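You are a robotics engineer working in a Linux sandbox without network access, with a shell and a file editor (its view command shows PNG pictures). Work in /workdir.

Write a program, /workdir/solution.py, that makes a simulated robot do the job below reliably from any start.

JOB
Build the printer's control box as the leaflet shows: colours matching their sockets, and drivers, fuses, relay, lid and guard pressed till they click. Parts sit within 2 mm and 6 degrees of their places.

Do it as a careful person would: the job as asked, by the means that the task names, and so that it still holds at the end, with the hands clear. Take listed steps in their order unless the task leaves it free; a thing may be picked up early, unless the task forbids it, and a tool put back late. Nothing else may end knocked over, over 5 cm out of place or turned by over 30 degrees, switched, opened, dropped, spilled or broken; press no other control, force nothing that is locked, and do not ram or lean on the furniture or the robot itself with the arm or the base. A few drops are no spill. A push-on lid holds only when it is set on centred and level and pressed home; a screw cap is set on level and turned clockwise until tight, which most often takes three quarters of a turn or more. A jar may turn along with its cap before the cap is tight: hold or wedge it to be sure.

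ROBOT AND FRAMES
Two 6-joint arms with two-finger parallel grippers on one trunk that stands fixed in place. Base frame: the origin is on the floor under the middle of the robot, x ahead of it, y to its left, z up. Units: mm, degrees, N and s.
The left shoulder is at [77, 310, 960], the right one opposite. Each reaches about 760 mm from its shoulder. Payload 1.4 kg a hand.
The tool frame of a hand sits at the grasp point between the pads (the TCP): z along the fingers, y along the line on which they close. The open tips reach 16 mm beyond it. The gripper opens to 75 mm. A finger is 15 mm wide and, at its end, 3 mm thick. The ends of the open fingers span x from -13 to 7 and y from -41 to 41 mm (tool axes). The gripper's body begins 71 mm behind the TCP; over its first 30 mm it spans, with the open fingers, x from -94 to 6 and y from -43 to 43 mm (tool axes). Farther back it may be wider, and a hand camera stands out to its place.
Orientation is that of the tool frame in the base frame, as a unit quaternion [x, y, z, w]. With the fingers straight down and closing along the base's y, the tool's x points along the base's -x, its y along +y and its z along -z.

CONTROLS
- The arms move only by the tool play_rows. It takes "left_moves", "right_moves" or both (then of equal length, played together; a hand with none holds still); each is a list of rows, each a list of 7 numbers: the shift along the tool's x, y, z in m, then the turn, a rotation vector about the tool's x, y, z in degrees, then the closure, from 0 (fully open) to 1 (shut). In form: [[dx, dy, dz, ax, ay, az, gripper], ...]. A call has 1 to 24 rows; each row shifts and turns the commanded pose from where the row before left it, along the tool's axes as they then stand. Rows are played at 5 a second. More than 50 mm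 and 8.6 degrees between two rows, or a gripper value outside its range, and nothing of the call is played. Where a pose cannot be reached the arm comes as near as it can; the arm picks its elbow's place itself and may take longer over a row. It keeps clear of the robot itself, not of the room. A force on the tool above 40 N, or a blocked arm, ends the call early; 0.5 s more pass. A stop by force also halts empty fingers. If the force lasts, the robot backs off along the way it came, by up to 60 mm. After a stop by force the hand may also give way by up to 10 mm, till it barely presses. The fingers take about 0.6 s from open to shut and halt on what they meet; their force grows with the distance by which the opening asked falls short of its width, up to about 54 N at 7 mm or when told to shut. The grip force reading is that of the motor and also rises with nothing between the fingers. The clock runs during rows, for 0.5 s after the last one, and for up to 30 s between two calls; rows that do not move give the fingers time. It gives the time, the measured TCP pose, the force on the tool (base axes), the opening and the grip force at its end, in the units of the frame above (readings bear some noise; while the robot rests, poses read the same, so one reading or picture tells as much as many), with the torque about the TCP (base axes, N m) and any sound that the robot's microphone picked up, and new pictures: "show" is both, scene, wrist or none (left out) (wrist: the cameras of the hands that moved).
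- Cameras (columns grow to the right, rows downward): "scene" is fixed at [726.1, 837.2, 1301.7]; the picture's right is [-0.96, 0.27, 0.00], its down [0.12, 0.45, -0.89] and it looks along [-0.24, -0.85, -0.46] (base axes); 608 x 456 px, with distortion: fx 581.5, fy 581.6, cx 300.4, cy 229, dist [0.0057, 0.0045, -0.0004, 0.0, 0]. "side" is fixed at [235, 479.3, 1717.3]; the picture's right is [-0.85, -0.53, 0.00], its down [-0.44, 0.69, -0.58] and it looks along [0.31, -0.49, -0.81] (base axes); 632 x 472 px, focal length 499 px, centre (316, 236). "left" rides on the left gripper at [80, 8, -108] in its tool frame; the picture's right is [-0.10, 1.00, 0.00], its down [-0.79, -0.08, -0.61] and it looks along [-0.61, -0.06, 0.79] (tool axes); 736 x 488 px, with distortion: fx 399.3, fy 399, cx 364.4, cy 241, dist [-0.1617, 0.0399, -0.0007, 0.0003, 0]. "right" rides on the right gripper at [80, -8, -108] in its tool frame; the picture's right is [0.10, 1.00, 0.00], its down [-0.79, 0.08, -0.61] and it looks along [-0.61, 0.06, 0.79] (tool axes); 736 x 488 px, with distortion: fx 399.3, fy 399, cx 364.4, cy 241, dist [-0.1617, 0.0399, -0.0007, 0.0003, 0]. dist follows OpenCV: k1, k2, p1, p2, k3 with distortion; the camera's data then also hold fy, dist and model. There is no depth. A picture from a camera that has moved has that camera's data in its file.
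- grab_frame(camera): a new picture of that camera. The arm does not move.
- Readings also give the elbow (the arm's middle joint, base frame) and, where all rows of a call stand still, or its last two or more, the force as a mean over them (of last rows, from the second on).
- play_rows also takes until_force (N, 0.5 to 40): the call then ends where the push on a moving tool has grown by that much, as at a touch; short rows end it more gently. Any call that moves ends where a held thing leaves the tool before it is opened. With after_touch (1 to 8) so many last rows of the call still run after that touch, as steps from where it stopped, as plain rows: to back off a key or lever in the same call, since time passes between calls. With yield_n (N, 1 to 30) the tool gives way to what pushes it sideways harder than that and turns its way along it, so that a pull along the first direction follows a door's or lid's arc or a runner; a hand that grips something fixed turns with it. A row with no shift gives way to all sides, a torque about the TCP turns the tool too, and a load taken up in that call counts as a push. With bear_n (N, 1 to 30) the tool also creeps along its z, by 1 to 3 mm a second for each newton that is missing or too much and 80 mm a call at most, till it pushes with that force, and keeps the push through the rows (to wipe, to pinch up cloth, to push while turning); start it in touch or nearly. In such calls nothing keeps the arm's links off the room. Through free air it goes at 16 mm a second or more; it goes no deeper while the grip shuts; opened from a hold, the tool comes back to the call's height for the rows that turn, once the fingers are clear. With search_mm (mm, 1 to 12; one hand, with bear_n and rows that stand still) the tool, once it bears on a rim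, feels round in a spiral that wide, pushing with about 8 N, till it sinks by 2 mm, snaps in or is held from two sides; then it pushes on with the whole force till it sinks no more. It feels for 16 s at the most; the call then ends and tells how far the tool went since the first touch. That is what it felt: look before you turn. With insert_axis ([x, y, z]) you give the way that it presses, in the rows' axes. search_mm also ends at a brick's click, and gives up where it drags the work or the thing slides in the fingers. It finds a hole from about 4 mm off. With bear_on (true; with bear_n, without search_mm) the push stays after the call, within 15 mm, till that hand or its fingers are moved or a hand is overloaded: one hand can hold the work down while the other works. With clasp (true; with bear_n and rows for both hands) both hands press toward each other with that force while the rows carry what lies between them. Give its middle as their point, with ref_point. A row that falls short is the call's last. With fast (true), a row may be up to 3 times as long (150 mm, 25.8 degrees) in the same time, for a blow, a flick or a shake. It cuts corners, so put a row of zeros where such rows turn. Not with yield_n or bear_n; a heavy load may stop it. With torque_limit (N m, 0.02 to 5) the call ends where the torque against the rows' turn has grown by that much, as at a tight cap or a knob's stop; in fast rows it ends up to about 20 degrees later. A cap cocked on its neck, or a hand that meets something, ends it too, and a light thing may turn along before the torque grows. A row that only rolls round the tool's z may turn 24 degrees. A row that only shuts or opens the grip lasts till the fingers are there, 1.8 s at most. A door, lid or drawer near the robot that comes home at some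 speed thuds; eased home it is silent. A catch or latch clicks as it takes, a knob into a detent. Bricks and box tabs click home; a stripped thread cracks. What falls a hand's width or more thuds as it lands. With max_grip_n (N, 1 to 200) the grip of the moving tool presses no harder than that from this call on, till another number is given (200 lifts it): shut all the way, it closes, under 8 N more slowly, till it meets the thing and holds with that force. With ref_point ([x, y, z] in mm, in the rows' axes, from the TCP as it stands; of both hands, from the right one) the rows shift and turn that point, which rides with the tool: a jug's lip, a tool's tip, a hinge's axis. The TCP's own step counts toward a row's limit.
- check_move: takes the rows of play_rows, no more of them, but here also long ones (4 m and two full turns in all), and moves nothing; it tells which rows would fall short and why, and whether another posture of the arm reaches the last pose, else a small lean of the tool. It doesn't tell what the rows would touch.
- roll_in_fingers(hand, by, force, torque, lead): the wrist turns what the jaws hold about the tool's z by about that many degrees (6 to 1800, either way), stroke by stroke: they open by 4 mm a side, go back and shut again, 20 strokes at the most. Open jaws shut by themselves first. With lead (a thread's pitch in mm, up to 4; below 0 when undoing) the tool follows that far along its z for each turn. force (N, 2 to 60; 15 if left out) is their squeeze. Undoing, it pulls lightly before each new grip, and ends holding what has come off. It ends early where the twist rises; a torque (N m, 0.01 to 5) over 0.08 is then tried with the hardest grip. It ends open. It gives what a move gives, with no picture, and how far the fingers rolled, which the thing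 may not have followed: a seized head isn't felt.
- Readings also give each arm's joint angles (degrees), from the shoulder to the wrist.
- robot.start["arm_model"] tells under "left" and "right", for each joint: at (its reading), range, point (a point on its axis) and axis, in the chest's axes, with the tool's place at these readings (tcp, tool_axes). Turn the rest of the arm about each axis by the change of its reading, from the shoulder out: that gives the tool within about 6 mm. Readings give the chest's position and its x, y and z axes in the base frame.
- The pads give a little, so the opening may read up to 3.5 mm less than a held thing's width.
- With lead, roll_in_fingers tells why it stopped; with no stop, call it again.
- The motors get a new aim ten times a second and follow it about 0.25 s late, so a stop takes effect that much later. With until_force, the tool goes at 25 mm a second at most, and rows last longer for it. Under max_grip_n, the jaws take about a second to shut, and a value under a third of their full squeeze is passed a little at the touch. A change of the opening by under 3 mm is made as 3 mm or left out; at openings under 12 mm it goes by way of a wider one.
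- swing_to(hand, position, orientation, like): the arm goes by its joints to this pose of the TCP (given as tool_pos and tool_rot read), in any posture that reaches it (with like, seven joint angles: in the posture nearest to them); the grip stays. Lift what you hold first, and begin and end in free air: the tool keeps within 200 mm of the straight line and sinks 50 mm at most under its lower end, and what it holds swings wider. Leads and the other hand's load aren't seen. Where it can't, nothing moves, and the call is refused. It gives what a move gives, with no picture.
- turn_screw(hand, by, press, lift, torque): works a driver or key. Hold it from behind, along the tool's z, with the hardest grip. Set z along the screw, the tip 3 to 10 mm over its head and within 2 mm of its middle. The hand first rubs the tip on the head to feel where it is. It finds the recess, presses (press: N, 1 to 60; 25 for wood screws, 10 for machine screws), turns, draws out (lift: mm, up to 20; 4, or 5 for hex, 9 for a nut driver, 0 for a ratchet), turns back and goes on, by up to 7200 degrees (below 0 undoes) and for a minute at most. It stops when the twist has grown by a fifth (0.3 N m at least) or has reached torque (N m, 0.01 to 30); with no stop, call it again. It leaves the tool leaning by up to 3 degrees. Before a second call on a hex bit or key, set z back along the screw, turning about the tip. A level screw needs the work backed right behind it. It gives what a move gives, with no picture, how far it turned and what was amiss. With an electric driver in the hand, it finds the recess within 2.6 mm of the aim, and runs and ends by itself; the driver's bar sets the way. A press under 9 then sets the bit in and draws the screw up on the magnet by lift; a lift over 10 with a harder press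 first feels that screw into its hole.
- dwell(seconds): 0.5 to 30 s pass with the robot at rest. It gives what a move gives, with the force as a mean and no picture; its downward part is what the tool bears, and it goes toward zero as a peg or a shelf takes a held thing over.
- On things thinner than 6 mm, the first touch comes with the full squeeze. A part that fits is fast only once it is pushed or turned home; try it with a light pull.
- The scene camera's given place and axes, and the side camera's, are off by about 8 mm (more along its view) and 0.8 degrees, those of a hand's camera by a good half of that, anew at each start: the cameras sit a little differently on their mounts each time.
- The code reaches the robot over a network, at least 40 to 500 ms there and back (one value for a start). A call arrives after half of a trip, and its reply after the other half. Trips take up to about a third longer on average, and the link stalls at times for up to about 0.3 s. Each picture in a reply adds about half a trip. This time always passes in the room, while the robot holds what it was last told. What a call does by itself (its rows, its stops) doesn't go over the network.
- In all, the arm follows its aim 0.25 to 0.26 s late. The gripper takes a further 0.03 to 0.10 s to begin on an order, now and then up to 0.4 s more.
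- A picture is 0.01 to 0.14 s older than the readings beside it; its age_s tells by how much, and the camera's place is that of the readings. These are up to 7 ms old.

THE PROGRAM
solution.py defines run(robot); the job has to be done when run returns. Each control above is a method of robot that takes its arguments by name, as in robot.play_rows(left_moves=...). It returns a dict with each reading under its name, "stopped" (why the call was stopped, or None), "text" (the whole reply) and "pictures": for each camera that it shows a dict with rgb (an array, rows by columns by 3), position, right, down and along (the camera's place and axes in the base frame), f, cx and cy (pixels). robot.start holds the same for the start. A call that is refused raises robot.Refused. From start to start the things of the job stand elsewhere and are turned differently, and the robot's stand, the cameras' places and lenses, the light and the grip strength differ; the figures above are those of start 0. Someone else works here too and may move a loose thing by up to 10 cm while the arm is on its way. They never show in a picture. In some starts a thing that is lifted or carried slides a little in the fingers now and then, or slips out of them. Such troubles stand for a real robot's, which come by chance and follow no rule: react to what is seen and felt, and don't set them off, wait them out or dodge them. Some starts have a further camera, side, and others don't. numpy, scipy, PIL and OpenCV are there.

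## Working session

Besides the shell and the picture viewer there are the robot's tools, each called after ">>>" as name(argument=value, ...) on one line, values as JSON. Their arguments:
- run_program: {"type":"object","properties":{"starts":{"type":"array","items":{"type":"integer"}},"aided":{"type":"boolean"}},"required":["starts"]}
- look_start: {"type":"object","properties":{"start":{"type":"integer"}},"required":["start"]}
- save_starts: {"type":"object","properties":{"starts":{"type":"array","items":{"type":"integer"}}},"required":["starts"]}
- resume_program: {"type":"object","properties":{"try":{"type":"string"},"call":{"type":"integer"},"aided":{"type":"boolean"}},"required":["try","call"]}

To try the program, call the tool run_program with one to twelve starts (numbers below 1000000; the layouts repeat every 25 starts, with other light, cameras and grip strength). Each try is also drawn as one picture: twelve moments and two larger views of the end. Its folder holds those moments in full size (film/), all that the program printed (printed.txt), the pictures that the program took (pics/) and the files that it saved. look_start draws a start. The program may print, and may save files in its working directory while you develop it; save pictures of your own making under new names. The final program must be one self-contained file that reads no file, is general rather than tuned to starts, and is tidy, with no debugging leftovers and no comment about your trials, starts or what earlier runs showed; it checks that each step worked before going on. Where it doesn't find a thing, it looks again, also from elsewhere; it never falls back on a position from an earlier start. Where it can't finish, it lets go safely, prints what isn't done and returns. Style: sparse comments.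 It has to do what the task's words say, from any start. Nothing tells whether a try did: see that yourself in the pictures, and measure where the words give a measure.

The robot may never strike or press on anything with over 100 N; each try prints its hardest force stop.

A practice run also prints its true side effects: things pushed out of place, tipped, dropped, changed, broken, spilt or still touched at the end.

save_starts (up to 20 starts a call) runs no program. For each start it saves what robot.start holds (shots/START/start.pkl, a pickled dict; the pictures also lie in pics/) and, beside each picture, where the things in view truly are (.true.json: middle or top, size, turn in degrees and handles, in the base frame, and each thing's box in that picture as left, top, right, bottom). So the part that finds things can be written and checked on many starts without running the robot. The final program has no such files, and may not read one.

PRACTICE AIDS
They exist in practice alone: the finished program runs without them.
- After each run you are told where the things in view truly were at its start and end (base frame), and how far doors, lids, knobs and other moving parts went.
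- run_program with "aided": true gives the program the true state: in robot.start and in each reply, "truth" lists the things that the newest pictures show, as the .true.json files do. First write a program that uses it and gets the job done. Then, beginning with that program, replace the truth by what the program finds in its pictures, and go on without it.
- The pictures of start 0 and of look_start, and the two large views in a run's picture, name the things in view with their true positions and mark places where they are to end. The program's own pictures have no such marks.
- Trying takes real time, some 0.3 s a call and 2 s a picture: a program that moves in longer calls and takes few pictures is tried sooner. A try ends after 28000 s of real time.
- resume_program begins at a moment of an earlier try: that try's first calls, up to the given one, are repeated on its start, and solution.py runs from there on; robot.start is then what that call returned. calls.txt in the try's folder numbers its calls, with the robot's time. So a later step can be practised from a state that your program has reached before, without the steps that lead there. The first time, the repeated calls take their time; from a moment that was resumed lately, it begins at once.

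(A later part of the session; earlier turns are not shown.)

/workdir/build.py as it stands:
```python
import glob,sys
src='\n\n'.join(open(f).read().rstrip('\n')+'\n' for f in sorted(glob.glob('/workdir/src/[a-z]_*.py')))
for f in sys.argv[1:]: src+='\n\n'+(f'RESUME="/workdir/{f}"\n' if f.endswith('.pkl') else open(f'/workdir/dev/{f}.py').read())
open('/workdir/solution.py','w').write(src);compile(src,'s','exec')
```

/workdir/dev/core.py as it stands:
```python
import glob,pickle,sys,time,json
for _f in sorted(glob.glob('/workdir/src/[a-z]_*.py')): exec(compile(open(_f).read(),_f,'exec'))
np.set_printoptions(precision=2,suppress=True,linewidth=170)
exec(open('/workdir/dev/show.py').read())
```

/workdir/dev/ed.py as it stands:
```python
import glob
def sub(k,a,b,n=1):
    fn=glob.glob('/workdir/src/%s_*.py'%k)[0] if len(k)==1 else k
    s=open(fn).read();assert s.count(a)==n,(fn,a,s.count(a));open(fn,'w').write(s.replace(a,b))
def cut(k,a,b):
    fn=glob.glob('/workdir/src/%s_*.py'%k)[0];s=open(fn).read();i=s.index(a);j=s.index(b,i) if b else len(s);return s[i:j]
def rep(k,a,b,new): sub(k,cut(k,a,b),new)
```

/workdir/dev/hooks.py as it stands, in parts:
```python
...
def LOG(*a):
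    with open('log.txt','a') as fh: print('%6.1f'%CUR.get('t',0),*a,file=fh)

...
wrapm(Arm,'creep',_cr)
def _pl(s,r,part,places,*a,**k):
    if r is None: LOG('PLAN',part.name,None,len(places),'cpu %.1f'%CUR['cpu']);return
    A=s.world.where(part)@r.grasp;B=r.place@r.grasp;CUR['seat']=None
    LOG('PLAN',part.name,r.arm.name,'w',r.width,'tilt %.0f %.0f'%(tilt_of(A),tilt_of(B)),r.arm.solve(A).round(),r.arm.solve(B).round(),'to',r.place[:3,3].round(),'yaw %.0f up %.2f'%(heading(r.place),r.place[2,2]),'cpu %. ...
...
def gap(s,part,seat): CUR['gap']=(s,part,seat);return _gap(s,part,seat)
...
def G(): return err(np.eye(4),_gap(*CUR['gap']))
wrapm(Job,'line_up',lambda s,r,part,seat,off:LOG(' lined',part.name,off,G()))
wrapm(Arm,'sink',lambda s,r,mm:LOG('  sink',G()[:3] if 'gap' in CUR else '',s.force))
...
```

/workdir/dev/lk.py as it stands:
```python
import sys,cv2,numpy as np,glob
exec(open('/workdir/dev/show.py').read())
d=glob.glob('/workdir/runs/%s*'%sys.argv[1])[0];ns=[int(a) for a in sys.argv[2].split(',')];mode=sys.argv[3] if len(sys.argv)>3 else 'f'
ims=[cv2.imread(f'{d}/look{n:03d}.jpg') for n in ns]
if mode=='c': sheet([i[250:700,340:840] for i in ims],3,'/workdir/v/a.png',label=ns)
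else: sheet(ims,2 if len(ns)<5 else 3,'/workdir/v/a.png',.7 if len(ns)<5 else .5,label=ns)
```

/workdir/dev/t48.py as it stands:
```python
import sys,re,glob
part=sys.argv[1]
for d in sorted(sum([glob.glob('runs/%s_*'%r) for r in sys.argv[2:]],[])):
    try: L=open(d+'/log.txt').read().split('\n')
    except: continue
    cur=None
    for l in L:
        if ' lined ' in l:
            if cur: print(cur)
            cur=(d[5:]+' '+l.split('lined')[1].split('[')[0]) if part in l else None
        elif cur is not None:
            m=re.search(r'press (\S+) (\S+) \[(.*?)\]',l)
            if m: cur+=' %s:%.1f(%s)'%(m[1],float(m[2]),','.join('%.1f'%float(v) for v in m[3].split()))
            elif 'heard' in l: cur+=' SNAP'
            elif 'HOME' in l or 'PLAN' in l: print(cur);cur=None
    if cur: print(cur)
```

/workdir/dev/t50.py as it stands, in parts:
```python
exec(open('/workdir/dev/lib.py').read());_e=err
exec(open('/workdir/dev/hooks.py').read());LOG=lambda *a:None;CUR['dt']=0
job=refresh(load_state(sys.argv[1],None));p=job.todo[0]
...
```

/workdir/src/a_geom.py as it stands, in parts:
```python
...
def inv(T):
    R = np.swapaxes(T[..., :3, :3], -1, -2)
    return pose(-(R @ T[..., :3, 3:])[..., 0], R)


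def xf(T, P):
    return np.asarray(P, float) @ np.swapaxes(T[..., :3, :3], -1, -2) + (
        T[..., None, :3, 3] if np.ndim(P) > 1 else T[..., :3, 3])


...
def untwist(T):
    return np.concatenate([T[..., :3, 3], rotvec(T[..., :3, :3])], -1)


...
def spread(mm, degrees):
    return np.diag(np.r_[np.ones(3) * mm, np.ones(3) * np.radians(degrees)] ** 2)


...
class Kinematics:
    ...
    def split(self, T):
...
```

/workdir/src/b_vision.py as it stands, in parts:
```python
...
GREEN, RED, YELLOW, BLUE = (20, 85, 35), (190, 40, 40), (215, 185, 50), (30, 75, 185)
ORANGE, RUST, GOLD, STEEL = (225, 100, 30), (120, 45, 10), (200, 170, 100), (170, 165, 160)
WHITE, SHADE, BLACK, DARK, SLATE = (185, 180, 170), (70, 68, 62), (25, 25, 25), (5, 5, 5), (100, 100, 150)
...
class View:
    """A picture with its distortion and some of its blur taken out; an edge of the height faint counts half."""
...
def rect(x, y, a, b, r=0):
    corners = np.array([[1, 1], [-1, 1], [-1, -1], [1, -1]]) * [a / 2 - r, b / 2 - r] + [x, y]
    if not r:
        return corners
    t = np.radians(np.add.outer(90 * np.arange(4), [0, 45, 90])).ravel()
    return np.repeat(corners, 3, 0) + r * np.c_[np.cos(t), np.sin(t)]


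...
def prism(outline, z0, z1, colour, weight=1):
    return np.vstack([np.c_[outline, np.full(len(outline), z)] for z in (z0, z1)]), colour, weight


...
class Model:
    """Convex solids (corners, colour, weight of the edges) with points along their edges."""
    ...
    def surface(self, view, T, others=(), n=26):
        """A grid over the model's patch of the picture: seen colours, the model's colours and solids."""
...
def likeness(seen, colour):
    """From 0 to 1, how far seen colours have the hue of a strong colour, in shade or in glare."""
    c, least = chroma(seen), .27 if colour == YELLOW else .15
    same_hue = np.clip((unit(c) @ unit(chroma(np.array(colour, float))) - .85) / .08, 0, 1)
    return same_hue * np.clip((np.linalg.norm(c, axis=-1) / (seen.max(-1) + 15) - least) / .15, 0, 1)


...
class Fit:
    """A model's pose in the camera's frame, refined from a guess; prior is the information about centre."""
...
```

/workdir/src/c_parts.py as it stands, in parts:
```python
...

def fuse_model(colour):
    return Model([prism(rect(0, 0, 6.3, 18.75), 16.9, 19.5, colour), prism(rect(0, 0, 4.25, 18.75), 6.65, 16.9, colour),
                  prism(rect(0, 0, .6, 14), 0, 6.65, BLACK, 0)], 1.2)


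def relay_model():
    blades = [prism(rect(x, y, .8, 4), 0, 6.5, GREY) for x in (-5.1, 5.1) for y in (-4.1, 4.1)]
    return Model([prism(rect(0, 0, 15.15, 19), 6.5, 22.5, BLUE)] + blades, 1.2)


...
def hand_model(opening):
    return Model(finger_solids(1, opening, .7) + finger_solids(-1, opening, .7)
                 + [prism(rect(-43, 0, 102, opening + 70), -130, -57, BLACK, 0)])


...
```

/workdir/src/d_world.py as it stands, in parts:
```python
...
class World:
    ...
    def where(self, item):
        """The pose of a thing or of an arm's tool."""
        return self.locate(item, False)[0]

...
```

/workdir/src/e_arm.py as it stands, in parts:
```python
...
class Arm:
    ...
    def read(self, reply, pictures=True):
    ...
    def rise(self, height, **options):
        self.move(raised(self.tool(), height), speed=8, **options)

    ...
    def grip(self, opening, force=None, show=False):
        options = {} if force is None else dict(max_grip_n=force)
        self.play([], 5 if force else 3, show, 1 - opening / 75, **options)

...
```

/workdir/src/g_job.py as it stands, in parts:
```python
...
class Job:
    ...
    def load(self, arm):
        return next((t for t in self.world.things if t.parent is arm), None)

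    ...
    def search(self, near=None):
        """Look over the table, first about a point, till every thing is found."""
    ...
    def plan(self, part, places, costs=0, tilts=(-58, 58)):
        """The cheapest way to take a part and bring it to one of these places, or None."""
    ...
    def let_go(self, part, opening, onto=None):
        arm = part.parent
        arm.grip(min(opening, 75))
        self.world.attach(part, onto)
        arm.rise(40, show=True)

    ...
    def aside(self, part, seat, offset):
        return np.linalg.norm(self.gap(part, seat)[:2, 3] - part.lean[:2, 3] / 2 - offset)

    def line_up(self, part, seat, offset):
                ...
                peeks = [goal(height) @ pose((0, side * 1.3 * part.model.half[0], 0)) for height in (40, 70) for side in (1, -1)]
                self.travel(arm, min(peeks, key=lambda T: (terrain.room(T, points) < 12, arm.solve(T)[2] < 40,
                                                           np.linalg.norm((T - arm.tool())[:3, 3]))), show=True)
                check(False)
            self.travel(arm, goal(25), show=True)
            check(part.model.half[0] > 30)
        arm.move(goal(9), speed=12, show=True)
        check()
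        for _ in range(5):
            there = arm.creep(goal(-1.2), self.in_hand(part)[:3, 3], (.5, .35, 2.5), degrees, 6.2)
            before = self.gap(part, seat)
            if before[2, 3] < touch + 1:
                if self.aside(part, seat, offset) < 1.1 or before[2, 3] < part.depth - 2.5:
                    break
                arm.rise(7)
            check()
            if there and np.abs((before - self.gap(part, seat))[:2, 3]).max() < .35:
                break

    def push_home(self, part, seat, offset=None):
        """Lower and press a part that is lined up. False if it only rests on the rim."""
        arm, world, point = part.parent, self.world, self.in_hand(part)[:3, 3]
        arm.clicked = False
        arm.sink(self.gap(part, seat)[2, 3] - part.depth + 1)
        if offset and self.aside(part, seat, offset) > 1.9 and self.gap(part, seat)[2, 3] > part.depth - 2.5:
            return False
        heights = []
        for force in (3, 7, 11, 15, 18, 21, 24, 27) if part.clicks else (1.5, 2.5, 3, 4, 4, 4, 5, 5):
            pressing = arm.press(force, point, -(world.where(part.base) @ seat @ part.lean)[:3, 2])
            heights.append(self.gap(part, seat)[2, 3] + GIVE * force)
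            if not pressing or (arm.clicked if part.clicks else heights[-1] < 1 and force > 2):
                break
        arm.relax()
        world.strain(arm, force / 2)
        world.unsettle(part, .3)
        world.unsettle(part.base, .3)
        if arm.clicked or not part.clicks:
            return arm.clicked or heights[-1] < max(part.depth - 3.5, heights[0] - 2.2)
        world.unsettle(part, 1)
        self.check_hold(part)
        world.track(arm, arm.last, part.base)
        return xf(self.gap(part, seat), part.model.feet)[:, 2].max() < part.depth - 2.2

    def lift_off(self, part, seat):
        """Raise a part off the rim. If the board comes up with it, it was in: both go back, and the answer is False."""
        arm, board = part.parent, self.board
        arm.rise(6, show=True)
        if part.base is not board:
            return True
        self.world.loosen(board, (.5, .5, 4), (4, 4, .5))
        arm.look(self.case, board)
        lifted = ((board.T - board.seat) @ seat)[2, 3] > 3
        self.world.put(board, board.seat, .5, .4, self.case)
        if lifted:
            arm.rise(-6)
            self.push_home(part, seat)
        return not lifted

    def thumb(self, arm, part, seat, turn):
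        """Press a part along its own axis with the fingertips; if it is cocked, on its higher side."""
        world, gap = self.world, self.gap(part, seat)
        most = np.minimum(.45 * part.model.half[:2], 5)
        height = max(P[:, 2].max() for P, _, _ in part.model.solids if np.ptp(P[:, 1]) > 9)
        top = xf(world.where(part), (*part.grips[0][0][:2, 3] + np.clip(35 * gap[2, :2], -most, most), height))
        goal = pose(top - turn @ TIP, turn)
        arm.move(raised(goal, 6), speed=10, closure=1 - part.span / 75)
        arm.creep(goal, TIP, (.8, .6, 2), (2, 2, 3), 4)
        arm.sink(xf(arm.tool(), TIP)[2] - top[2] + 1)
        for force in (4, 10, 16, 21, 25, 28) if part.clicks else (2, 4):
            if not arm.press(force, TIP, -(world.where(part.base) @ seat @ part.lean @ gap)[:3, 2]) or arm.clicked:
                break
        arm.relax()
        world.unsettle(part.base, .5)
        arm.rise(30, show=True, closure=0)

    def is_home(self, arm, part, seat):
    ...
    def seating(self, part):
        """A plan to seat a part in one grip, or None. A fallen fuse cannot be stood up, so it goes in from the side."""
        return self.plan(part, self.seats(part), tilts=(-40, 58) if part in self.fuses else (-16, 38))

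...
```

View /workdir/v/a.png

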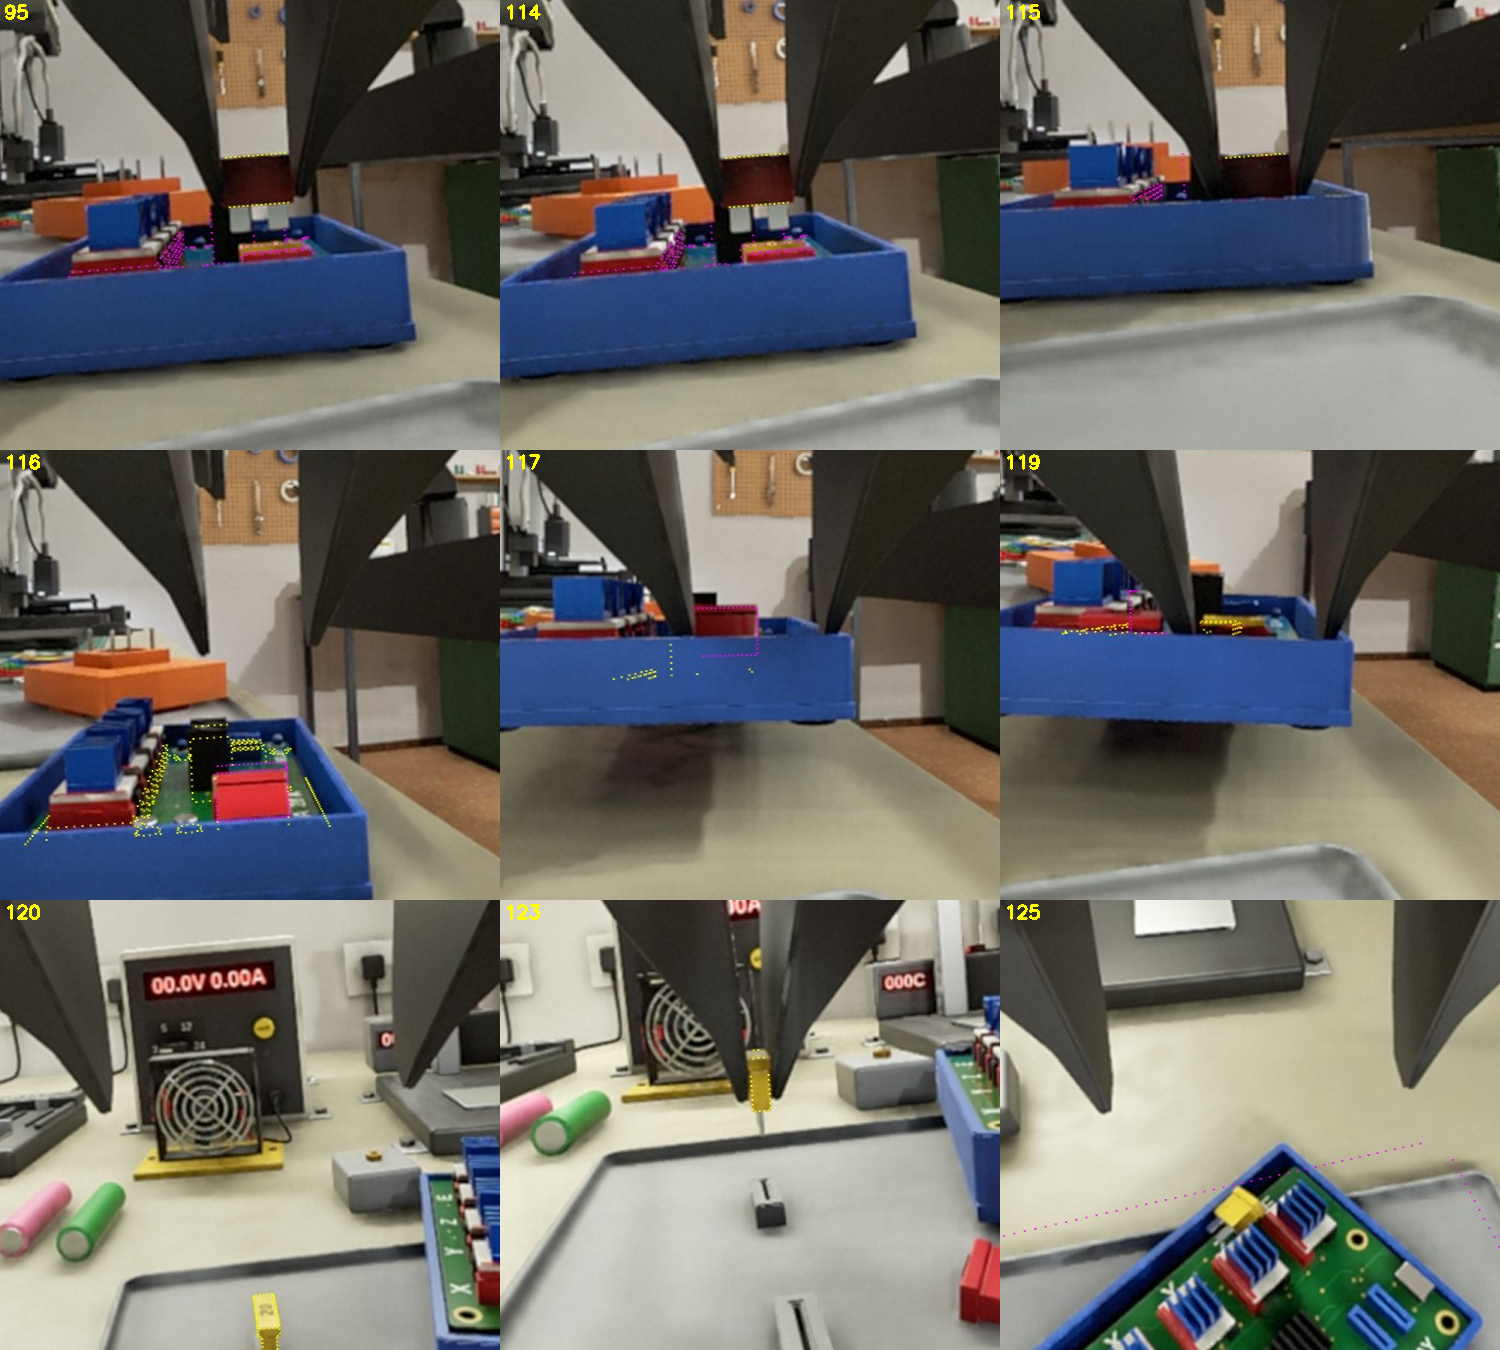

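```bash
cd /workdir; grep -n -B3 "ident yellow.*c0.2" runs/035_start7/log.txt | head -9 | cut -c1-120;  awk '/DROPPED yellow/{f=1} f' runs/035_start8/log.txt | grep -v "look... . $" | head -14 | cut -c1-140; grep -n "def agreement" -A22 src/b_vision.py; grep -n "def likeness" -A14 src/b_vision.py; sed -n 1,70p src/b_vision.py
```

```text
252- 688.2   look096 l 
253- 700.6   look097 r 
254- 713.0   look098 l 
255: 713.0   ident yellow fuse [573. 361. 764.] None 0.82 c0.27 n65 s1  cpu 1.7
256- 718.0   look099 l 
257: 718.0   ident yellow fuse [573. 361. 764.] None 0.80 c0.29 n65 s1  cpu 1.8
--
270- 780.4   look112 r 
271- 790.3   look113 l 
 800.6 DROPPED yellow fuse [545. 303. 830.] 0.0
 800.6 TROUBLE test drop
 814.5   ident yellow fuse [565. 333. 764.] None 0.63 c0.25 n59 s1  cpu 1.8
 819.8   ident yellow fuse [565. 332. 764.] None 0.63 c0.27 n63 s1  cpu 2.1
 902.2   ident yellow fuse [565. 332. 764.] None 0.63 c0.25 n59 s1  cpu 1.8
 907.6   ident yellow fuse [564. 332. 764.] None 0.67 c0.26 n63 s0  cpu 2.1
1009.1   ident yellow fuse [564. 332. 764.] None 0.65 c0.25 n59 s0  cpu 2.0
1014.6   ident yellow fuse [564. 332. 764.] None 0.65 c0.26 n59 s1  cpu 2.2
1118.9 GAVEUP yellow fuse
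1118.9 PLAN relay None 2 cpu 0.0
1118.9 PLAN relay right w 22.5 tilt 31 30 [-15.  65.  51.  51.  60. -70.] [  3.  55.  71.  53. 120.  94.] to [ 538. -320.  761.] yaw 0 up 0.
1126.5   look163 r relay 0.66,s1 n121
1129.9   look164 r relay 0.70,s1 n125
1133.2   look165 r relay 0.61,s2 n121
197:def agreement(view, model, T, others, hues=(BLUE, RED, YELLOW, GREEN, ORANGE)):
198-    """From 0 to 1, how well the model's strong colours cover those in the picture."""
199-    seen, colour, who = model.surface(view, T, others, 40)
200-    shares = []
201-    for hue in set(hues) & {solid[1] for solid in model.solids}:
202-        a, b = likeness(seen, hue)[who > -2], (colour == hue).all(1)[who > -2]
203-        shares.append((np.minimum(a, b).sum() + 3) / (np.maximum(a, b).sum() + 3))
204-    return np.mean(shares) if shares else 1.
205-
206-
207-def response(slope, edges):
208-    """How well colour slopes (points, samples, 3) suit the colour steps of the edge points."""
209-    step = edges['step']
210-    light, hue = step.mean(1), chroma(step)
211-    size = np.sqrt((slope * slope).sum(2))
212-    coloured = np.minimum(size, np.maximum(np.einsum('nsc,nc->ns', slope, unit(hue)), 0) * 2.5)
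213-    shaded = np.maximum(slope.sum(2) * np.sign(light)[:, None], 0) * .57
214-    return np.where((np.linalg.norm(hue, axis=1) > 35)[:, None], coloured,
215-                    np.where(((np.abs(light) > 45) & edges['known'])[:, None], shaded, size))
216-
217-
218-def find_edges(view, edges, uv, reach):
219-    """Where each edge truly lies, within reach pixels across it, and how clear it is."""
190:def likeness(seen, colour):
191-    """From 0 to 1, how far seen colours have the hue of a strong colour, in shade or in glare."""
192-    c, least = chroma(seen), .27 if colour == YELLOW else .15
193-    same_hue = np.clip((unit(c) @ unit(chroma(np.array(colour, float))) - .85) / .08, 0, 1)
194-    return same_hue * np.clip((np.linalg.norm(c, axis=-1) / (seen.max(-1) + 15) - least) / .15, 0, 1)
195-
196-
197-def agreement(view, model, T, others, hues=(BLUE, RED, YELLOW, GREEN, ORANGE)):
198-    """From 0 to 1, how well the model's strong colours cover those in the picture."""
199-    seen, colour, who = model.surface(view, T, others, 40)
200-    shares = []
201-    for hue in set(hues) & {solid[1] for solid in model.solids}:
202-        a, b = likeness(seen, hue)[who > -2], (colour == hue).all(1)[who > -2]
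203-        shares.append((np.minimum(a, b).sum() + 3) / (np.maximum(a, b).sum() + 3))
204-    return np.mean(shares) if shares else 1.
# ---------------------------------------------------------------- edge models and pictures

GREEN, RED, YELLOW, BLUE = (20, 85, 35), (190, 40, 40), (215, 185, 50), (30, 75, 185)
ORANGE, RUST, GOLD, STEEL = (225, 100, 30), (120, 45, 10), (200, 170, 100), (170, 165, 160)
WHITE, SHADE, BLACK, DARK, SLATE = (185, 180, 170), (70, 68, 62), (25, 25, 25), (5, 5, 5), (100, 100, 150)
GREY = (115, 115, 110)


class View:
    """A picture with its distortion and some of its blur taken out; an edge of the height faint counts half."""
    maps = {}

    def __init__(self, picture):
        h, w = picture['rgb'].shape[:2]
        dist = np.array(picture.get('dist', np.zeros(5)), float)
        pad = np.array((64, 32) if dist[0] < -.05 else (0, 0))
        self.f = f = float(picture['f'])
        self.c = pad + [picture['cx'], picture['cy']]
        self.size = (int(w + 2 * pad[0]), int(h + 2 * pad[1]))
        key = (f, *self.c, *self.size, *dist)
        if key not in self.maps:
            K = np.array([[f, 0, picture['cx'] - .5], [0, picture.get('fy', f), picture['cy'] - .5], [0, 0, 1]])
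            N = np.array([[f, 0, self.c[0]], [0, f, self.c[1]], [0, 0, 1]])
            x, y = cv2.initUndistortRectifyMap(K, dist, None, N, self.size, cv2.CV_32FC1)
            self.maps[key] = x, y, (x > 2) & (x < w - 3) & (y > 2) & (y < h - 3)
        x, y, self.valid = self.maps[key]
        self.image = cv2.remap(picture['rgb'].astype(np.float32), x, y, cv2.INTER_CUBIC,
                               borderMode=cv2.BORDER_REPLICATE)
        self.soft = cv2.GaussianBlur(self.image, (0, 0), .6)
        fine, coarse = (np.percentile(np.hypot(*np.gradient(cv2.GaussianBlur(np.float32(picture['rgb'].mean(2)), (0, 0), s))), 99)
                        for s in (.6, 2))
        self.soft += np.clip(5.2 - 2.5 * fine / coarse, 0, 1.5) * (self.soft - cv2.GaussianBlur(self.soft, (0, 0), 1.5))
        self.faint = np.clip(.42 * coarse, 5, 8)
        axes = np.c_[picture['right'], picture['down'], picture['along']]
        self.given = pose(picture['position'], Rotation.from_matrix(axes).as_matrix())
        self.slopes = {}

    def even(self):
        """The picture with light and shade divided out, in which faint tints stand out."""
        view, image = copy.copy(self), cv2.GaussianBlur(self.image, (0, 0), 1.2)
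        view.image = view.soft = 500 * chroma(image) / (image.mean(2, keepdims=True) + 10)
        view.slopes, view.faint = {}, 8
        return view

    def pixel(self, P):
        return P[..., :2] / np.maximum(P[..., 2:], 1) * self.f + self.c

    def ray(self, uv):
        uv = (np.asarray(uv, float) - self.c) / self.f
        return unit(np.concatenate([uv, np.ones(uv.shape[:-1] + (1,))], -1))

    def colours(self, uv):
        grid = np.float32(uv if uv.ndim == 3 else uv[:, None])
        found = cv2.remap(self.soft, grid[..., 0], grid[..., 1], cv2.INTER_CUBIC, borderMode=cv2.BORDER_REPLICATE)
        return found.reshape(uv.shape[:-1] + (3,))

    def shows(self, P):
        i = np.rint(np.clip(self.pixel(P), -1, self.size)).astype(int)
        inside = (P[..., 2] > 20) & (i >= 0).all(-1) & (i < self.size).all(-1)
        return inside & self.valid[i[..., 1] % self.size[1], i[..., 0] % self.size[0]]

    def slope(self, blur):
        if blur not in self.slopes:
            image = cv2.GaussianBlur(self.image, (0, 0), .9 * blur)
            gain = self.valid[..., None] * np.float32(blur / 2)
            self.slopes[blur] = [cv2.Sobel(image, -1, *order, ksize=1) * gain for order in ((1, 0), (0, 1))]
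        return self.slopes[blur]
```

```bash
cd /workdir; cat > dev/t51.py <<'E'
import sys,pickle,cv2,numpy as np,re
def looks(run):
    fh=open('runs/%s/looks.pkl'%run,'rb')
    while True:
        try: yield pickle.load(fh)
        except EOFError: return
tiles=[]
for a in sys.argv[1:]:
    run,n=a.split(':');l=next(x for x in looks(run) if x['n']==int(n));im=l['pic']['rgb'][::-1,::-1]
    tiles.append(im);f=im.astype(float);c=f-f.mean(2,keepdims=True)
    s=np.linalg.norm(c,axis=2)/(f.max(2)+15);print(a,np.percentile(s,[10,30,50,70,90]).round(2))
cv2.imwrite('v/a.png',np.hstack(tiles)[...,::-1])
E
grep -B1 "814.5   ident" runs/035_start8/log.txt | cut -c1-60; rm -f v/a.png; python dev/t51.py 035_start7:98 035_start8:$(grep -B1 "814.5   ident" runs/035_start8/log.txt | head -1 | sed 's/.*look0*\([0-9]*\).*/\1/')
```

```text
 814.5   look111 l 
 814.5   ident yellow fuse [565. 333. 764.] None 0.63 c0.25 
035_start7:98 [0.02 0.03 0.08 0.12 0.14]
035_start8:111 [0.02 0.04 0.05 0.08 0.13]
```

View /workdir/v/a.png

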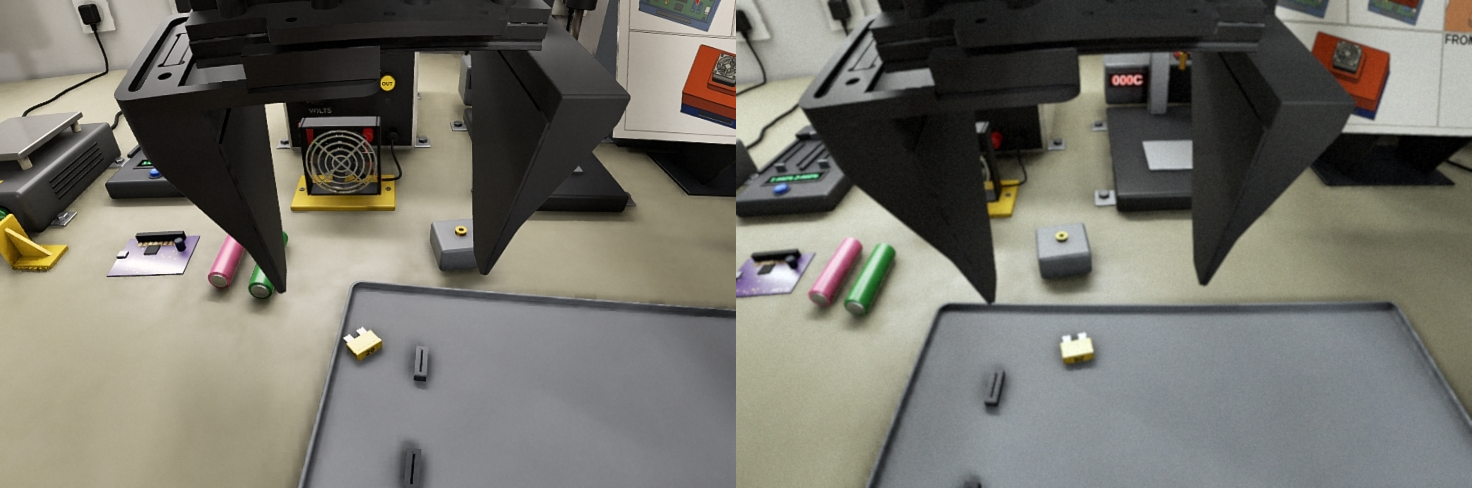

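```bash
cd /workdir; cat > dev/t52.py <<'E'
exec(open('dev/t51.py').read().split('tiles=[]')[0])
g=lambda run,n:next(x for x in looks(run) if x['n']==n)['pic']['rgb'][::-1,::-1]
a,b=g('035_start7',98),g('035_start8',111)
print(a[338:348:3,358:372:4].reshape(-1,3).tolist());print(b[340:352:4,330:352:6].reshape(-1,3).tolist());print(a[250,380],a[120,50],b[250,400])
T=[cv2.resize(x,None,fx=6,fy=6,interpolation=cv2.INTER_CUBIC) for x in (a[310:380,330:400],b[310:380,305:375])]
for run,n in (('035_start5',114),('035_start6',171),('035_start8',103)):
    c=g(run,n);T.append(cv2.resize(c[240:345,315:420],(420,420),interpolation=cv2.INTER_CUBIC))
cv2.imwrite('v/a.png',np.vstack([np.hstack(T[:2]+[0*T[0]]),np.hstack(T[2:])])[...,::-1])
E
rm -f v/a.png; python dev/t52.py
```

```text
[[252, 247, 216], [250, 244, 213], [250, 244, 212], [249, 244, 212], [249, 242, 211], [250, 243, 212], [249, 243, 210], [250, 244, 210], [248, 241, 208], [248, 241, 208], [250, 242, 206], [252, 243, 204], [249, 241, 205], [247, 238, 198], [255, 244, 200], [167, 149, 88]]
[[248, 255, 251], [157, 158, 142], [225, 233, 209], [245, 247, 218], [246, 253, 225], [244, 250, 223], [241, 246, 217], [248, 252, 222], [248, 254, 228], [249, 254, 228], [250, 251, 227], [248, 252, 227]]
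[208 202 187] [186 181 175] [186 189 169]
```

View /workdir/v/a.png

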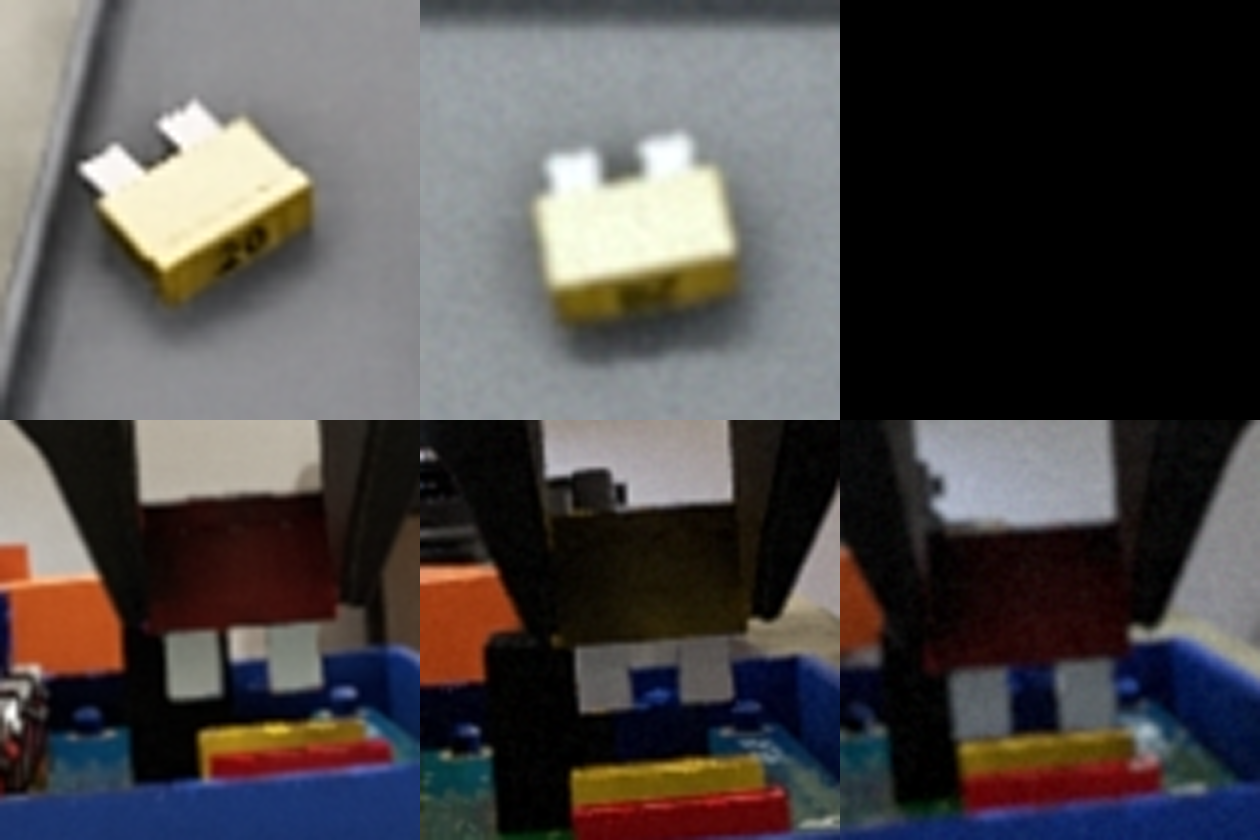

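```bash
cd /workdir; python dev/t48.py 'driver 3' 035 | sed 's/np.float64//g'; grep -B12 -A16 "TROUBLE the left arm" runs/035_start8/log.txt | cut -c1-160;  grep -B7 -A3 "TROUBLE the relay" runs/035_start8/log.txt | cut -c1-160
```

```text
035_start5  driver 3 ((0.0), (-0.0))  3:5.2(0.3,-0.1) 7:4.3(0.0,-0.5) 11:2.8(0.3,-1.1) SNAP 15:-1.6(0.5,-1.0)
035_start6  driver 3 ((0.0), (-0.0))  3:5.6(-0.8,0.8) 7:4.4(-1.2,0.7) 11:2.9(-1.5,0.2) SNAP 15:-0.9(-2.1,0.1)
035_start7  driver 3 ((-0.0), (0.0))  3:3.7(0.5,0.9) 7:2.7(0.5,0.3) 11:1.9(0.3,-0.3) SNAP 15:-2.9(0.1,-2.1)
035_start8  driver 3 ((0.0), (-0.0))  3:5.4(0.4,-0.3) 7:3.2(0.7,-0.9) 11:0.2(0.9,-2.1) SNAP 15:-3.4(1.8,-2.5)
 455.3   press 7 4.40 [-0.26 -1.94] [-0.74  0.39  9.9 ]
 457.0   press 11 2.51 [-0.59 -2.03] [ 0.33 -0.11 12.21]
 458.7    >> ['heard: snap']
 458.7   press 15 -1.49 [-0.76 -2.04] [ 1.41 -0.65 17.7 ]
 465.2   look061 l board 0.55,s0/0.55,s0 n650; driver 2 0.60,s1 n145
 465.2 HOME driver 2 [ 0.01 -0.09 -0.05  0.1  -0.18  0.06]
 465.2 PLAN driver 3 left w 12.0 tilt 18 14 [  1.  37. 103.  19.  88.  -2.] [36. 60. 56. 50. 99. 36.] to [476.  13. 764.] yaw -90 up 1.00 cpu 0.0
 471.0   look062 l driver 3 0.70,s2 n186
 474.4   look063 l driver 3 0.74,s2 n183
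 477.9   look064 l driver 3 0.76,s1 n179
 484.2   creep True 4
 485.3    >> ['stopped in row 1 (left hand): the force on the tool passed its limit at 40 N (the readings are from after the stop); the commanded pose is now th
 486.2 TROUBLE the left arm was stopped: stopped in row 1 (left hand): the force on the tool passed its limit at 40 N (the readings are from after the stop); th
 489.8 PLAN driver 3 left w 12.0 tilt 18 14 [  1.  37. 102.  19.  89.  -2.] [36. 60. 56. 50. 99. 36.] to [475.  13. 764.] yaw -90 up 1.00 cpu 0.0
 492.7   look065 l driver 3 0.50,s39/0.69,s1 n186
 496.2   look066 l driver 3 0.77,s1 n182
 499.4   look067 l driver 3 0.77,s1 n181
 502.8   creep True 2
 507.6   look068 l driver 3 0.78,s2 n118
 507.6  took driver 3 11.2 [-0.07  0.17  0.14 -0.79 -0.01 -0.  ]
 513.3   look069 l driver 3 0.72,s0 n121
 513.3       + board 0.58,s2 n516
 516.6   look070 l driver 3 0.64,s0 n117
 516.6       + board 0.54,s1/0.54,s0 n553
 524.3   creep True 4
 525.3   look071 l driver 3 0.64,s0 n116
 525.3       + board 0.54,s0/0.53,s0 n543
 525.3  lined driver 3 (np.float64(0.0), np.float64(-0.0)) [ 1.15  1.4  11.08 -3.93  1.42 -0.11]
 527.8   sink [0.69 0.38 7.18] [-0.54  0.44  0.87]
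1183.7   creep True 2
1188.5   look172 r relay 0.72,s0 n45
1188.5  took relay 18.0 [ 0.14  0.02  0.08 -0.03  0.17  0.  ]
1196.6   look173 r relay 0.61,s0 n45
1203.1   creep True 2
1205.0   sink [756.75 325.68 -16.55] [-3.51 -1.38  3.63]
1211.4   look174 r relay NO 0.06,s1/0.13,s9/0.22,s9 n44
1211.4 TROUBLE the relay is not where it was
1222.0   look175 r 
1225.8   look176 r 
1225.8   ident relay [ 559. -362.  765.] lead 21 0.66 c0.93 n126 s0 yaw -77 up [ 1.  0. -0.] cpu 3.0
1225.8 SEARCHED 11s cpu 4
1225.8 PLAN relay None 2 cpu 0.1
1225.8 PLAN relay right w 19.0 tilt -18 57 [   4.   56.   71.   46.  108. -101.] [-14.  35. 132. -46.  79.  -8.] to [ 528. -379.  755.] yaw 180 up 0.97 cpu 1.0
1237.5   look177 r relay 0.81,s2 n100
1240.9   look178 r relay 0.65,s3 n118
1244.3   look179 r relay 0.63,s1 n115
1249.1   creep True 3
1252.5 TROUBLE the relay is not where it was
1263.1   look180 r 
1266.9   look181 r 
1266.9   ident relay [ 569. -362.  765.] lead 15 0.74 c0.94 n113 s0 yaw -91 up [ 1.  0. -0.] cpu 3.1
```

```bash
cd /workdir; grep "PLAN relay right\|set relay\|ident relay" runs/035_start8/log.txt | cut -c1-170; grep -n " 48[3-6]\." runs/035_start8/calls.txt | cut -c1-260; rm -f v/a.png; python dev/lk.py 035_start8 64,65,173,174,179,181 c
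```

```text
 149.0   ident relay [ 557. -628.  765.] None 0.26 c0.15 n132 s0  cpu 3.1
 155.4   ident relay [ 534. -626.  765.] None 0.19 c0.18 n106 s0  cpu 3.5
 162.4   ident relay [ 573. -630.  765.] None 0.18 c0.32 n143 s0  cpu 2.6
 167.9   ident relay [ 549. -628.  765.] None 0.20 c0.14 n98 s0  cpu 3.4
 191.3   ident relay [ 594. -382.  765.] lead 25 0.64 c0.79 n155 s0 yaw 149 up [ 1. -0. -0.] cpu 3.1
1118.9 PLAN relay right w 22.5 tilt 31 30 [-15.  65.  51.  51.  60. -70.] [  3.  55.  71.  53. 120.  94.] to [ 538. -320.  761.] yaw 0 up 0.00 cpu 0.4
1164.8  set relay [ 0.13 -0.34  3.64 -0.45  0.1  -0.5 ]
1164.8 PLAN relay right w 19.0 tilt 42 -36 [ -4.  33. 123. -20.  88.  -2.] [   4.   60.   74.   36.  125. -103.] to [ 571. -394.  755.] yaw 105 up 0.98 cpu 1.1
1225.8   ident relay [ 559. -362.  765.] lead 21 0.66 c0.93 n126 s0 yaw -77 up [ 1.  0. -0.] cpu 3.0
1225.8 PLAN relay right w 19.0 tilt -18 57 [   4.   56.   71.   46.  108. -101.] [-14.  35. 132. -46.  79.  -8.] to [ 528. -379.  755.] yaw 180 up 0.97 cpu 1.0
1266.9   ident relay [ 569. -362.  765.] lead 15 0.74 c0.94 n113 s0 yaw -91 up [ 1.  0. -0.] cpu 3.1
1266.9 PLAN relay right w 19.0 tilt -18 57 [  4.  68.  49.  61. 108. -86.] [ 48.  51.  96. -26.  80.  -7.] to [435. 167. 756.] yaw -120 up 0.97 cpu 1.2
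1326.5  set relay [-4.08 -0.2  -1.11 -0.27 15.15  0.11]
146:146 484.2 s play_rows
147:147 485.3 s play_rows
148:148 486.2 s swing_to
```

View /workdir/v/a.png

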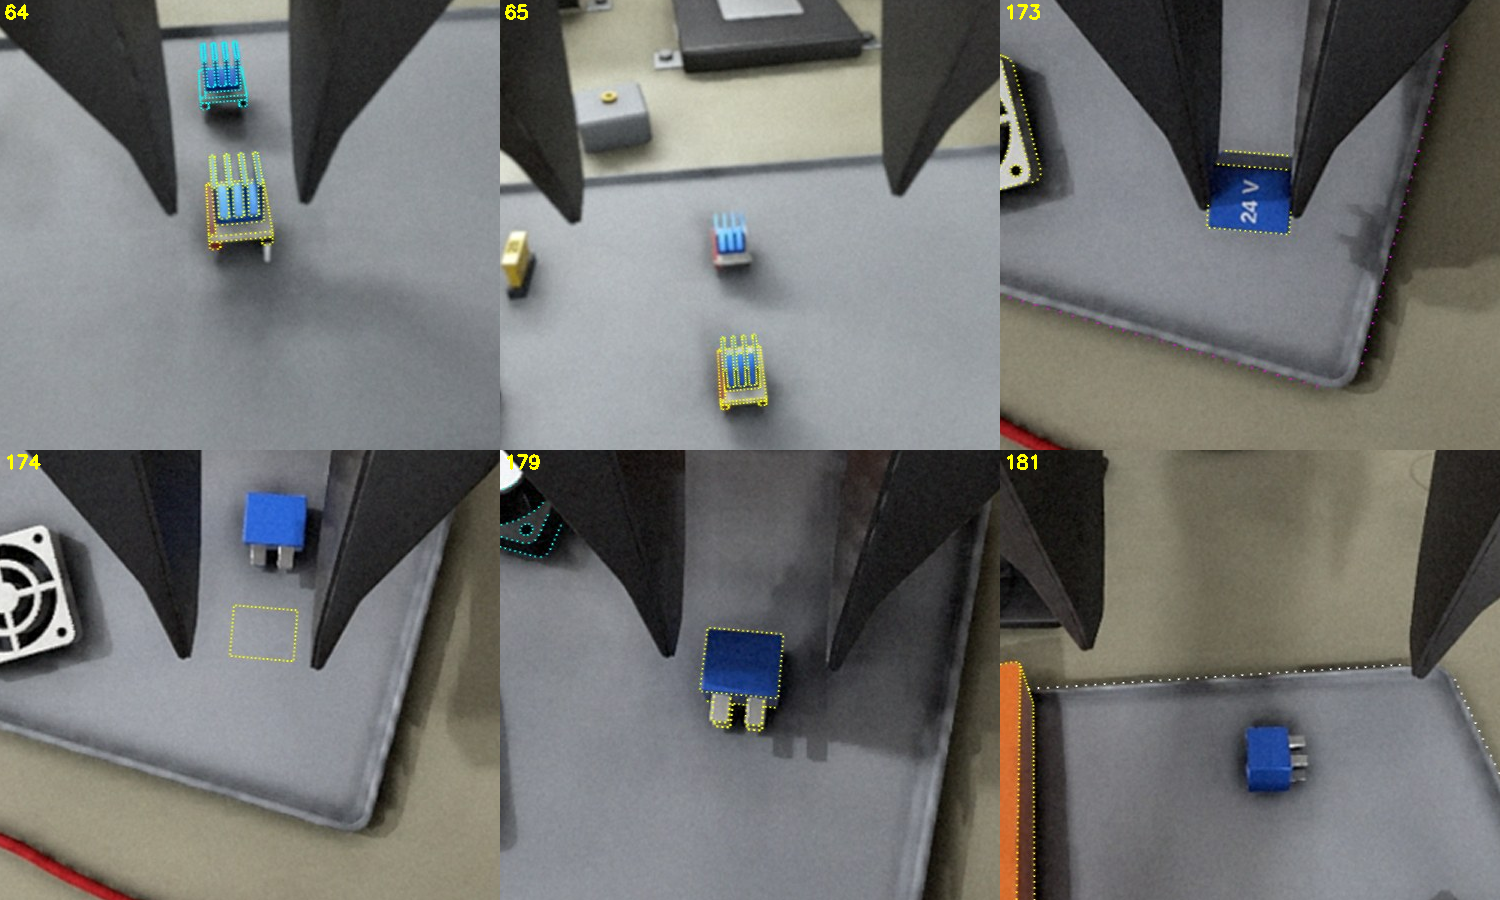

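```bash
cd /workdir; cat > /tmp/e5.py <<'E'
exec(open('/workdir/dev/ed.py').read())
sub('g','''        arm.rise(30, show=True, closure=0)
''','''        arm.rise(30)
        arm.grip(part.plan.opening + 15, show=True)
''')
sub('g','''        arm.grip(min(opening, 75))''','''        arm.grip(opening)''')
sub('e','''show, 1 - opening / 75, **options)''','''show, max(0, 1 - opening / 75), **options)''')
sub('b','''    """From 0 to 1, how well the model's strong colours cover those in the picture."""
    seen, colour, who = model.surface(view, T, others, 40)
    shares = []
''','''    """From 0 to 1, how well the model's strong colours cover those in the picture; glare tells nothing."""
    seen, colour, who = model.surface(view, T, others, 40)
    telling, shares = (who > -2) & (seen.mean(-1) < 210), []
''')
sub('b','''likeness(seen, hue)[who > -2], (colour == hue).all(1)[who > -2]''','''likeness(seen, hue)[telling], (colour == hue).all(1)[telling]''')
rep('c','def fuse_model','def relay_model','''def fuse_model(colour, bare=False):
    """A fuse with its blades bare, or hidden in its holder."""
    body = [prism(rect(0, 0, 6.3, 18.75), 16.9, 19.5, colour), prism(rect(0, 0, 4.25, 18.75), 6.65, 16.9, colour)]
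    if bare:
        return Model(body + [prism(rect(0, y, .6, 5.2), 0, 6.65, STEEL) for y in (-4.9, 4.9)], 1.2)
    return Model(body + [prism(rect(0, 0, .6, 14), 0, 6.65, BLACK, 0)], 1.2)


''')
sub('g','''        for _ in range(5):
            if plan := self.seating(part):''','''        if part in self.fuses and self.world.where(part)[2, 2] < .9:
            part.model = fuse_model(part.colour, True)
        for _ in range(5):
            if plan := self.seating(part):''')
sub('g','''            if not pressing or (arm.clicked if part.clicks else heights[-1] < 1 and force > 2):
''','''            astray = part.base is self.board and self.aside(part, seat, offset) > 3 + force / 4
            if not pressing or astray or (arm.clicked if part.clicks else heights[-1] < 1 and force > 2):
''')
sub('g','''        return xf(self.gap(part, seat), part.model.feet)[:, 2].max() < part.depth - 2.2
''','''        highest = xf(self.gap(part, seat), part.model.feet)[:, 2].max()
        return highest < part.depth - 2.2 and self.aside(part, seat, (0, 0)) < 3
''')
sub('g','''    def push_home(self, part, seat, offset=None):''','''    def push_home(self, part, seat, offset):''')
sub('g','''        if offset and self.aside(part, seat, offset) > 1.9''','''        if self.aside(part, seat, offset) > 1.9''')
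sub('g','''            self.push_home(part, seat)
        return not lifted''','''            self.push_home(part, seat, self.gap(part, seat)[:2, 3])
        return not lifted''')
sub('/workdir/dev/hooks.py',"LOG(' lined',part.name,off,G())","LOG(' lined',part.name,np.round(off,1),G())")
sub('/workdir/dev/hooks.py',"def _pl(s,r,part,places,*a,**k):\n","def _pl(s,r,part,places,*a,**k):\n    if sys._getframe(3).f_code.co_name=='rests': return\n")
E
python /tmp/e5.py; python build.py; cat > dev/t53.py <<'E'
exec(open('/workdir/dev/lib.py').read())
def looks(run):
    fh=open('runs/%s/looks.pkl'%run,'rb')
    while True:
        try: yield pickle.load(fh)
        except EOFError: return
for run,ns,name,col in (('035_start5',(91,93,95,111,114),'red fuse',RED),('035_start6',(154,157,163,171),'yellow fuse',YELLOW),('035_start8',(95,97,102,103),'red fuse',RED),('035_start7',(85,87,90),'red fuse',RED)):
    for l in looks(run):
        if l['n'] in ns:
            v=View(l['pic']);T=inv(l['cam'])@l['things'][name][0];others=[(hand_model(round(l['width']*2)/2),inv(l['cam'])@l['tool'])];s=''
            for y in (4.7,4.9,5.1):
                m=Model(fuse_model(col,True).solids[:2]+[prism(rect(0,k*y,.6,5.2),0,6.65,STEEL) for k in(1,-1)],1.2)
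                f=Fit(v,m,T,T,np.linalg.inv(spread(np.array([2,1,1.]),np.array([1,2,1.]))),others);s+=' %.2f'%f.score
                if y==4.9: d=untwist(inv(T)@f.T)*[1,1,1,57,57,57]
            print(run,l['n'],s,d.round(1))
E
python dev/t53.py
```

```text
035_start5 91  0.75 0.85 0.83 [-0.4  0.  -0.1 -0.1 -0.1 -0. ]
035_start5 93  0.49 0.57 0.59 [-0.1 -0.2  0.   0.   0.1 -0. ]
035_start5 95  0.53 0.64 0.65 [ 0.7 -0.1  0.  -0.   0.1 -0. ]
035_start5 111  0.58 0.68 0.68 [ 0.9 -0.1  0.   0.1 -0.2 -0. ]
035_start5 114  0.59 0.71 0.70 [ 0.5 -0.2 -0.  -0.1 -0.2 -0. ]
035_start6 154  0.78 0.87 0.89 [ 0.2  0.  -0.   0.3 -0.1 -0.1]
035_start6 157  0.54 0.60 0.58 [ 0.2 -0.   0.2  0.1 -0.  -0. ]
035_start6 163  0.56 0.66 0.62 [ 0.3 -0.   0.1  0.1  0.1 -0. ]
035_start6 171  0.53 0.62 0.63 [ 0.8 -0.1  0.   0.1 -0.  -0. ]
035_start8 95  0.77 0.83 0.80 [ 1.2 -0.1  0.2 -0.   0.7 -0. ]
035_start8 97  0.58 0.67 0.64 [ 2.1 -0.1  0.2 -0.4 -0.9 -0. ]
035_start8 102  0.67 0.81 0.79 [ 0.4  0.   0.1  0.2  1.  -0. ]
035_start8 103  0.59 0.63 0.73 [ 1.4  0.   0.2 -0.2 -0.2 -0.1]
035_start7 85  0.73 0.86 0.87 [-0.2  0.1 -0.   0.2  0.1 -0.1]
035_start7 87  0.56 0.61 0.59 [ 0.2  0.   0.  -0.2 -0.1 -0. ]
035_start7 90  0.58 0.68 0.69 [ 0.2  0.   0.1  0.   0.3 -0. ]
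```

```bash
cd /workdir; sed -i 's/for y in (-4.9, 4.9)\]/for y in (-5, 5)]/' src/c_parts.py; cat > dev/t54.py <<'E'
import sys,re,glob,numpy as np
R=[]
for d in sorted(sum([glob.glob('runs/%s_*'%r) for r in sys.argv[1:]],[])):
    cur=None
    for l in open(d+'/log.txt'):
        if ' lined ' in l: cur=l.split('lined')[1][:9]
        elif 'HOME' in l: cur=None
        elif cur and (m:=re.search(r'press (\S+) (\S+) \[(.*?)\]',l)):
            R.append((round(np.linalg.norm([float(v) for v in m[3].split()])-float(m[1])/4,1),d[5:],cur,m[1],m[2]))
for r in sorted(R)[-14:]: print(r)
E
python dev/t54.py 028 029 030 035; sed -i "s/^SEED=.*/SEED=1;WHICH=('driver 2','fuse')/" dev/drop.py; python build.py show hooks drop
```

```text
(np.float64(2.6), '029_start2', ' driver 4', '18', '-1.64')
(np.float64(2.7), '029_start22', ' lid (0, ', '3', '1.04')
(np.float64(2.8), '029_start22', ' lid (0, ', '21', '-1.30')
(np.float64(3.0), '028_start16', ' driver 4', '18', '-3.85')
(np.float64(3.0), '029_start22', ' lid (0, ', '18', '-1.17')
(np.float64(3.0), '035_start5', ' red fuse', '18', '-4.14')
(np.float64(3.4), '035_start5', ' red fuse', '15', '-3.99')
(np.float64(3.5), '035_start5', ' red fuse', '3', '0.51')
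(np.float64(3.9), '028_start16', ' driver 4', '21', '-4.97')
(np.float64(4.0), '035_start5', ' red fuse', '11', '-3.35')
(np.float64(4.0), '035_start5', ' red fuse', '21', '-5.04')
(np.float64(4.8), '035_start5', ' red fuse', '24', '-7.29')
(np.float64(4.9), '035_start5', ' red fuse', '7', '-2.96')
(np.float64(5.3), '035_start5', ' red fuse', '27', '-8.87')
```

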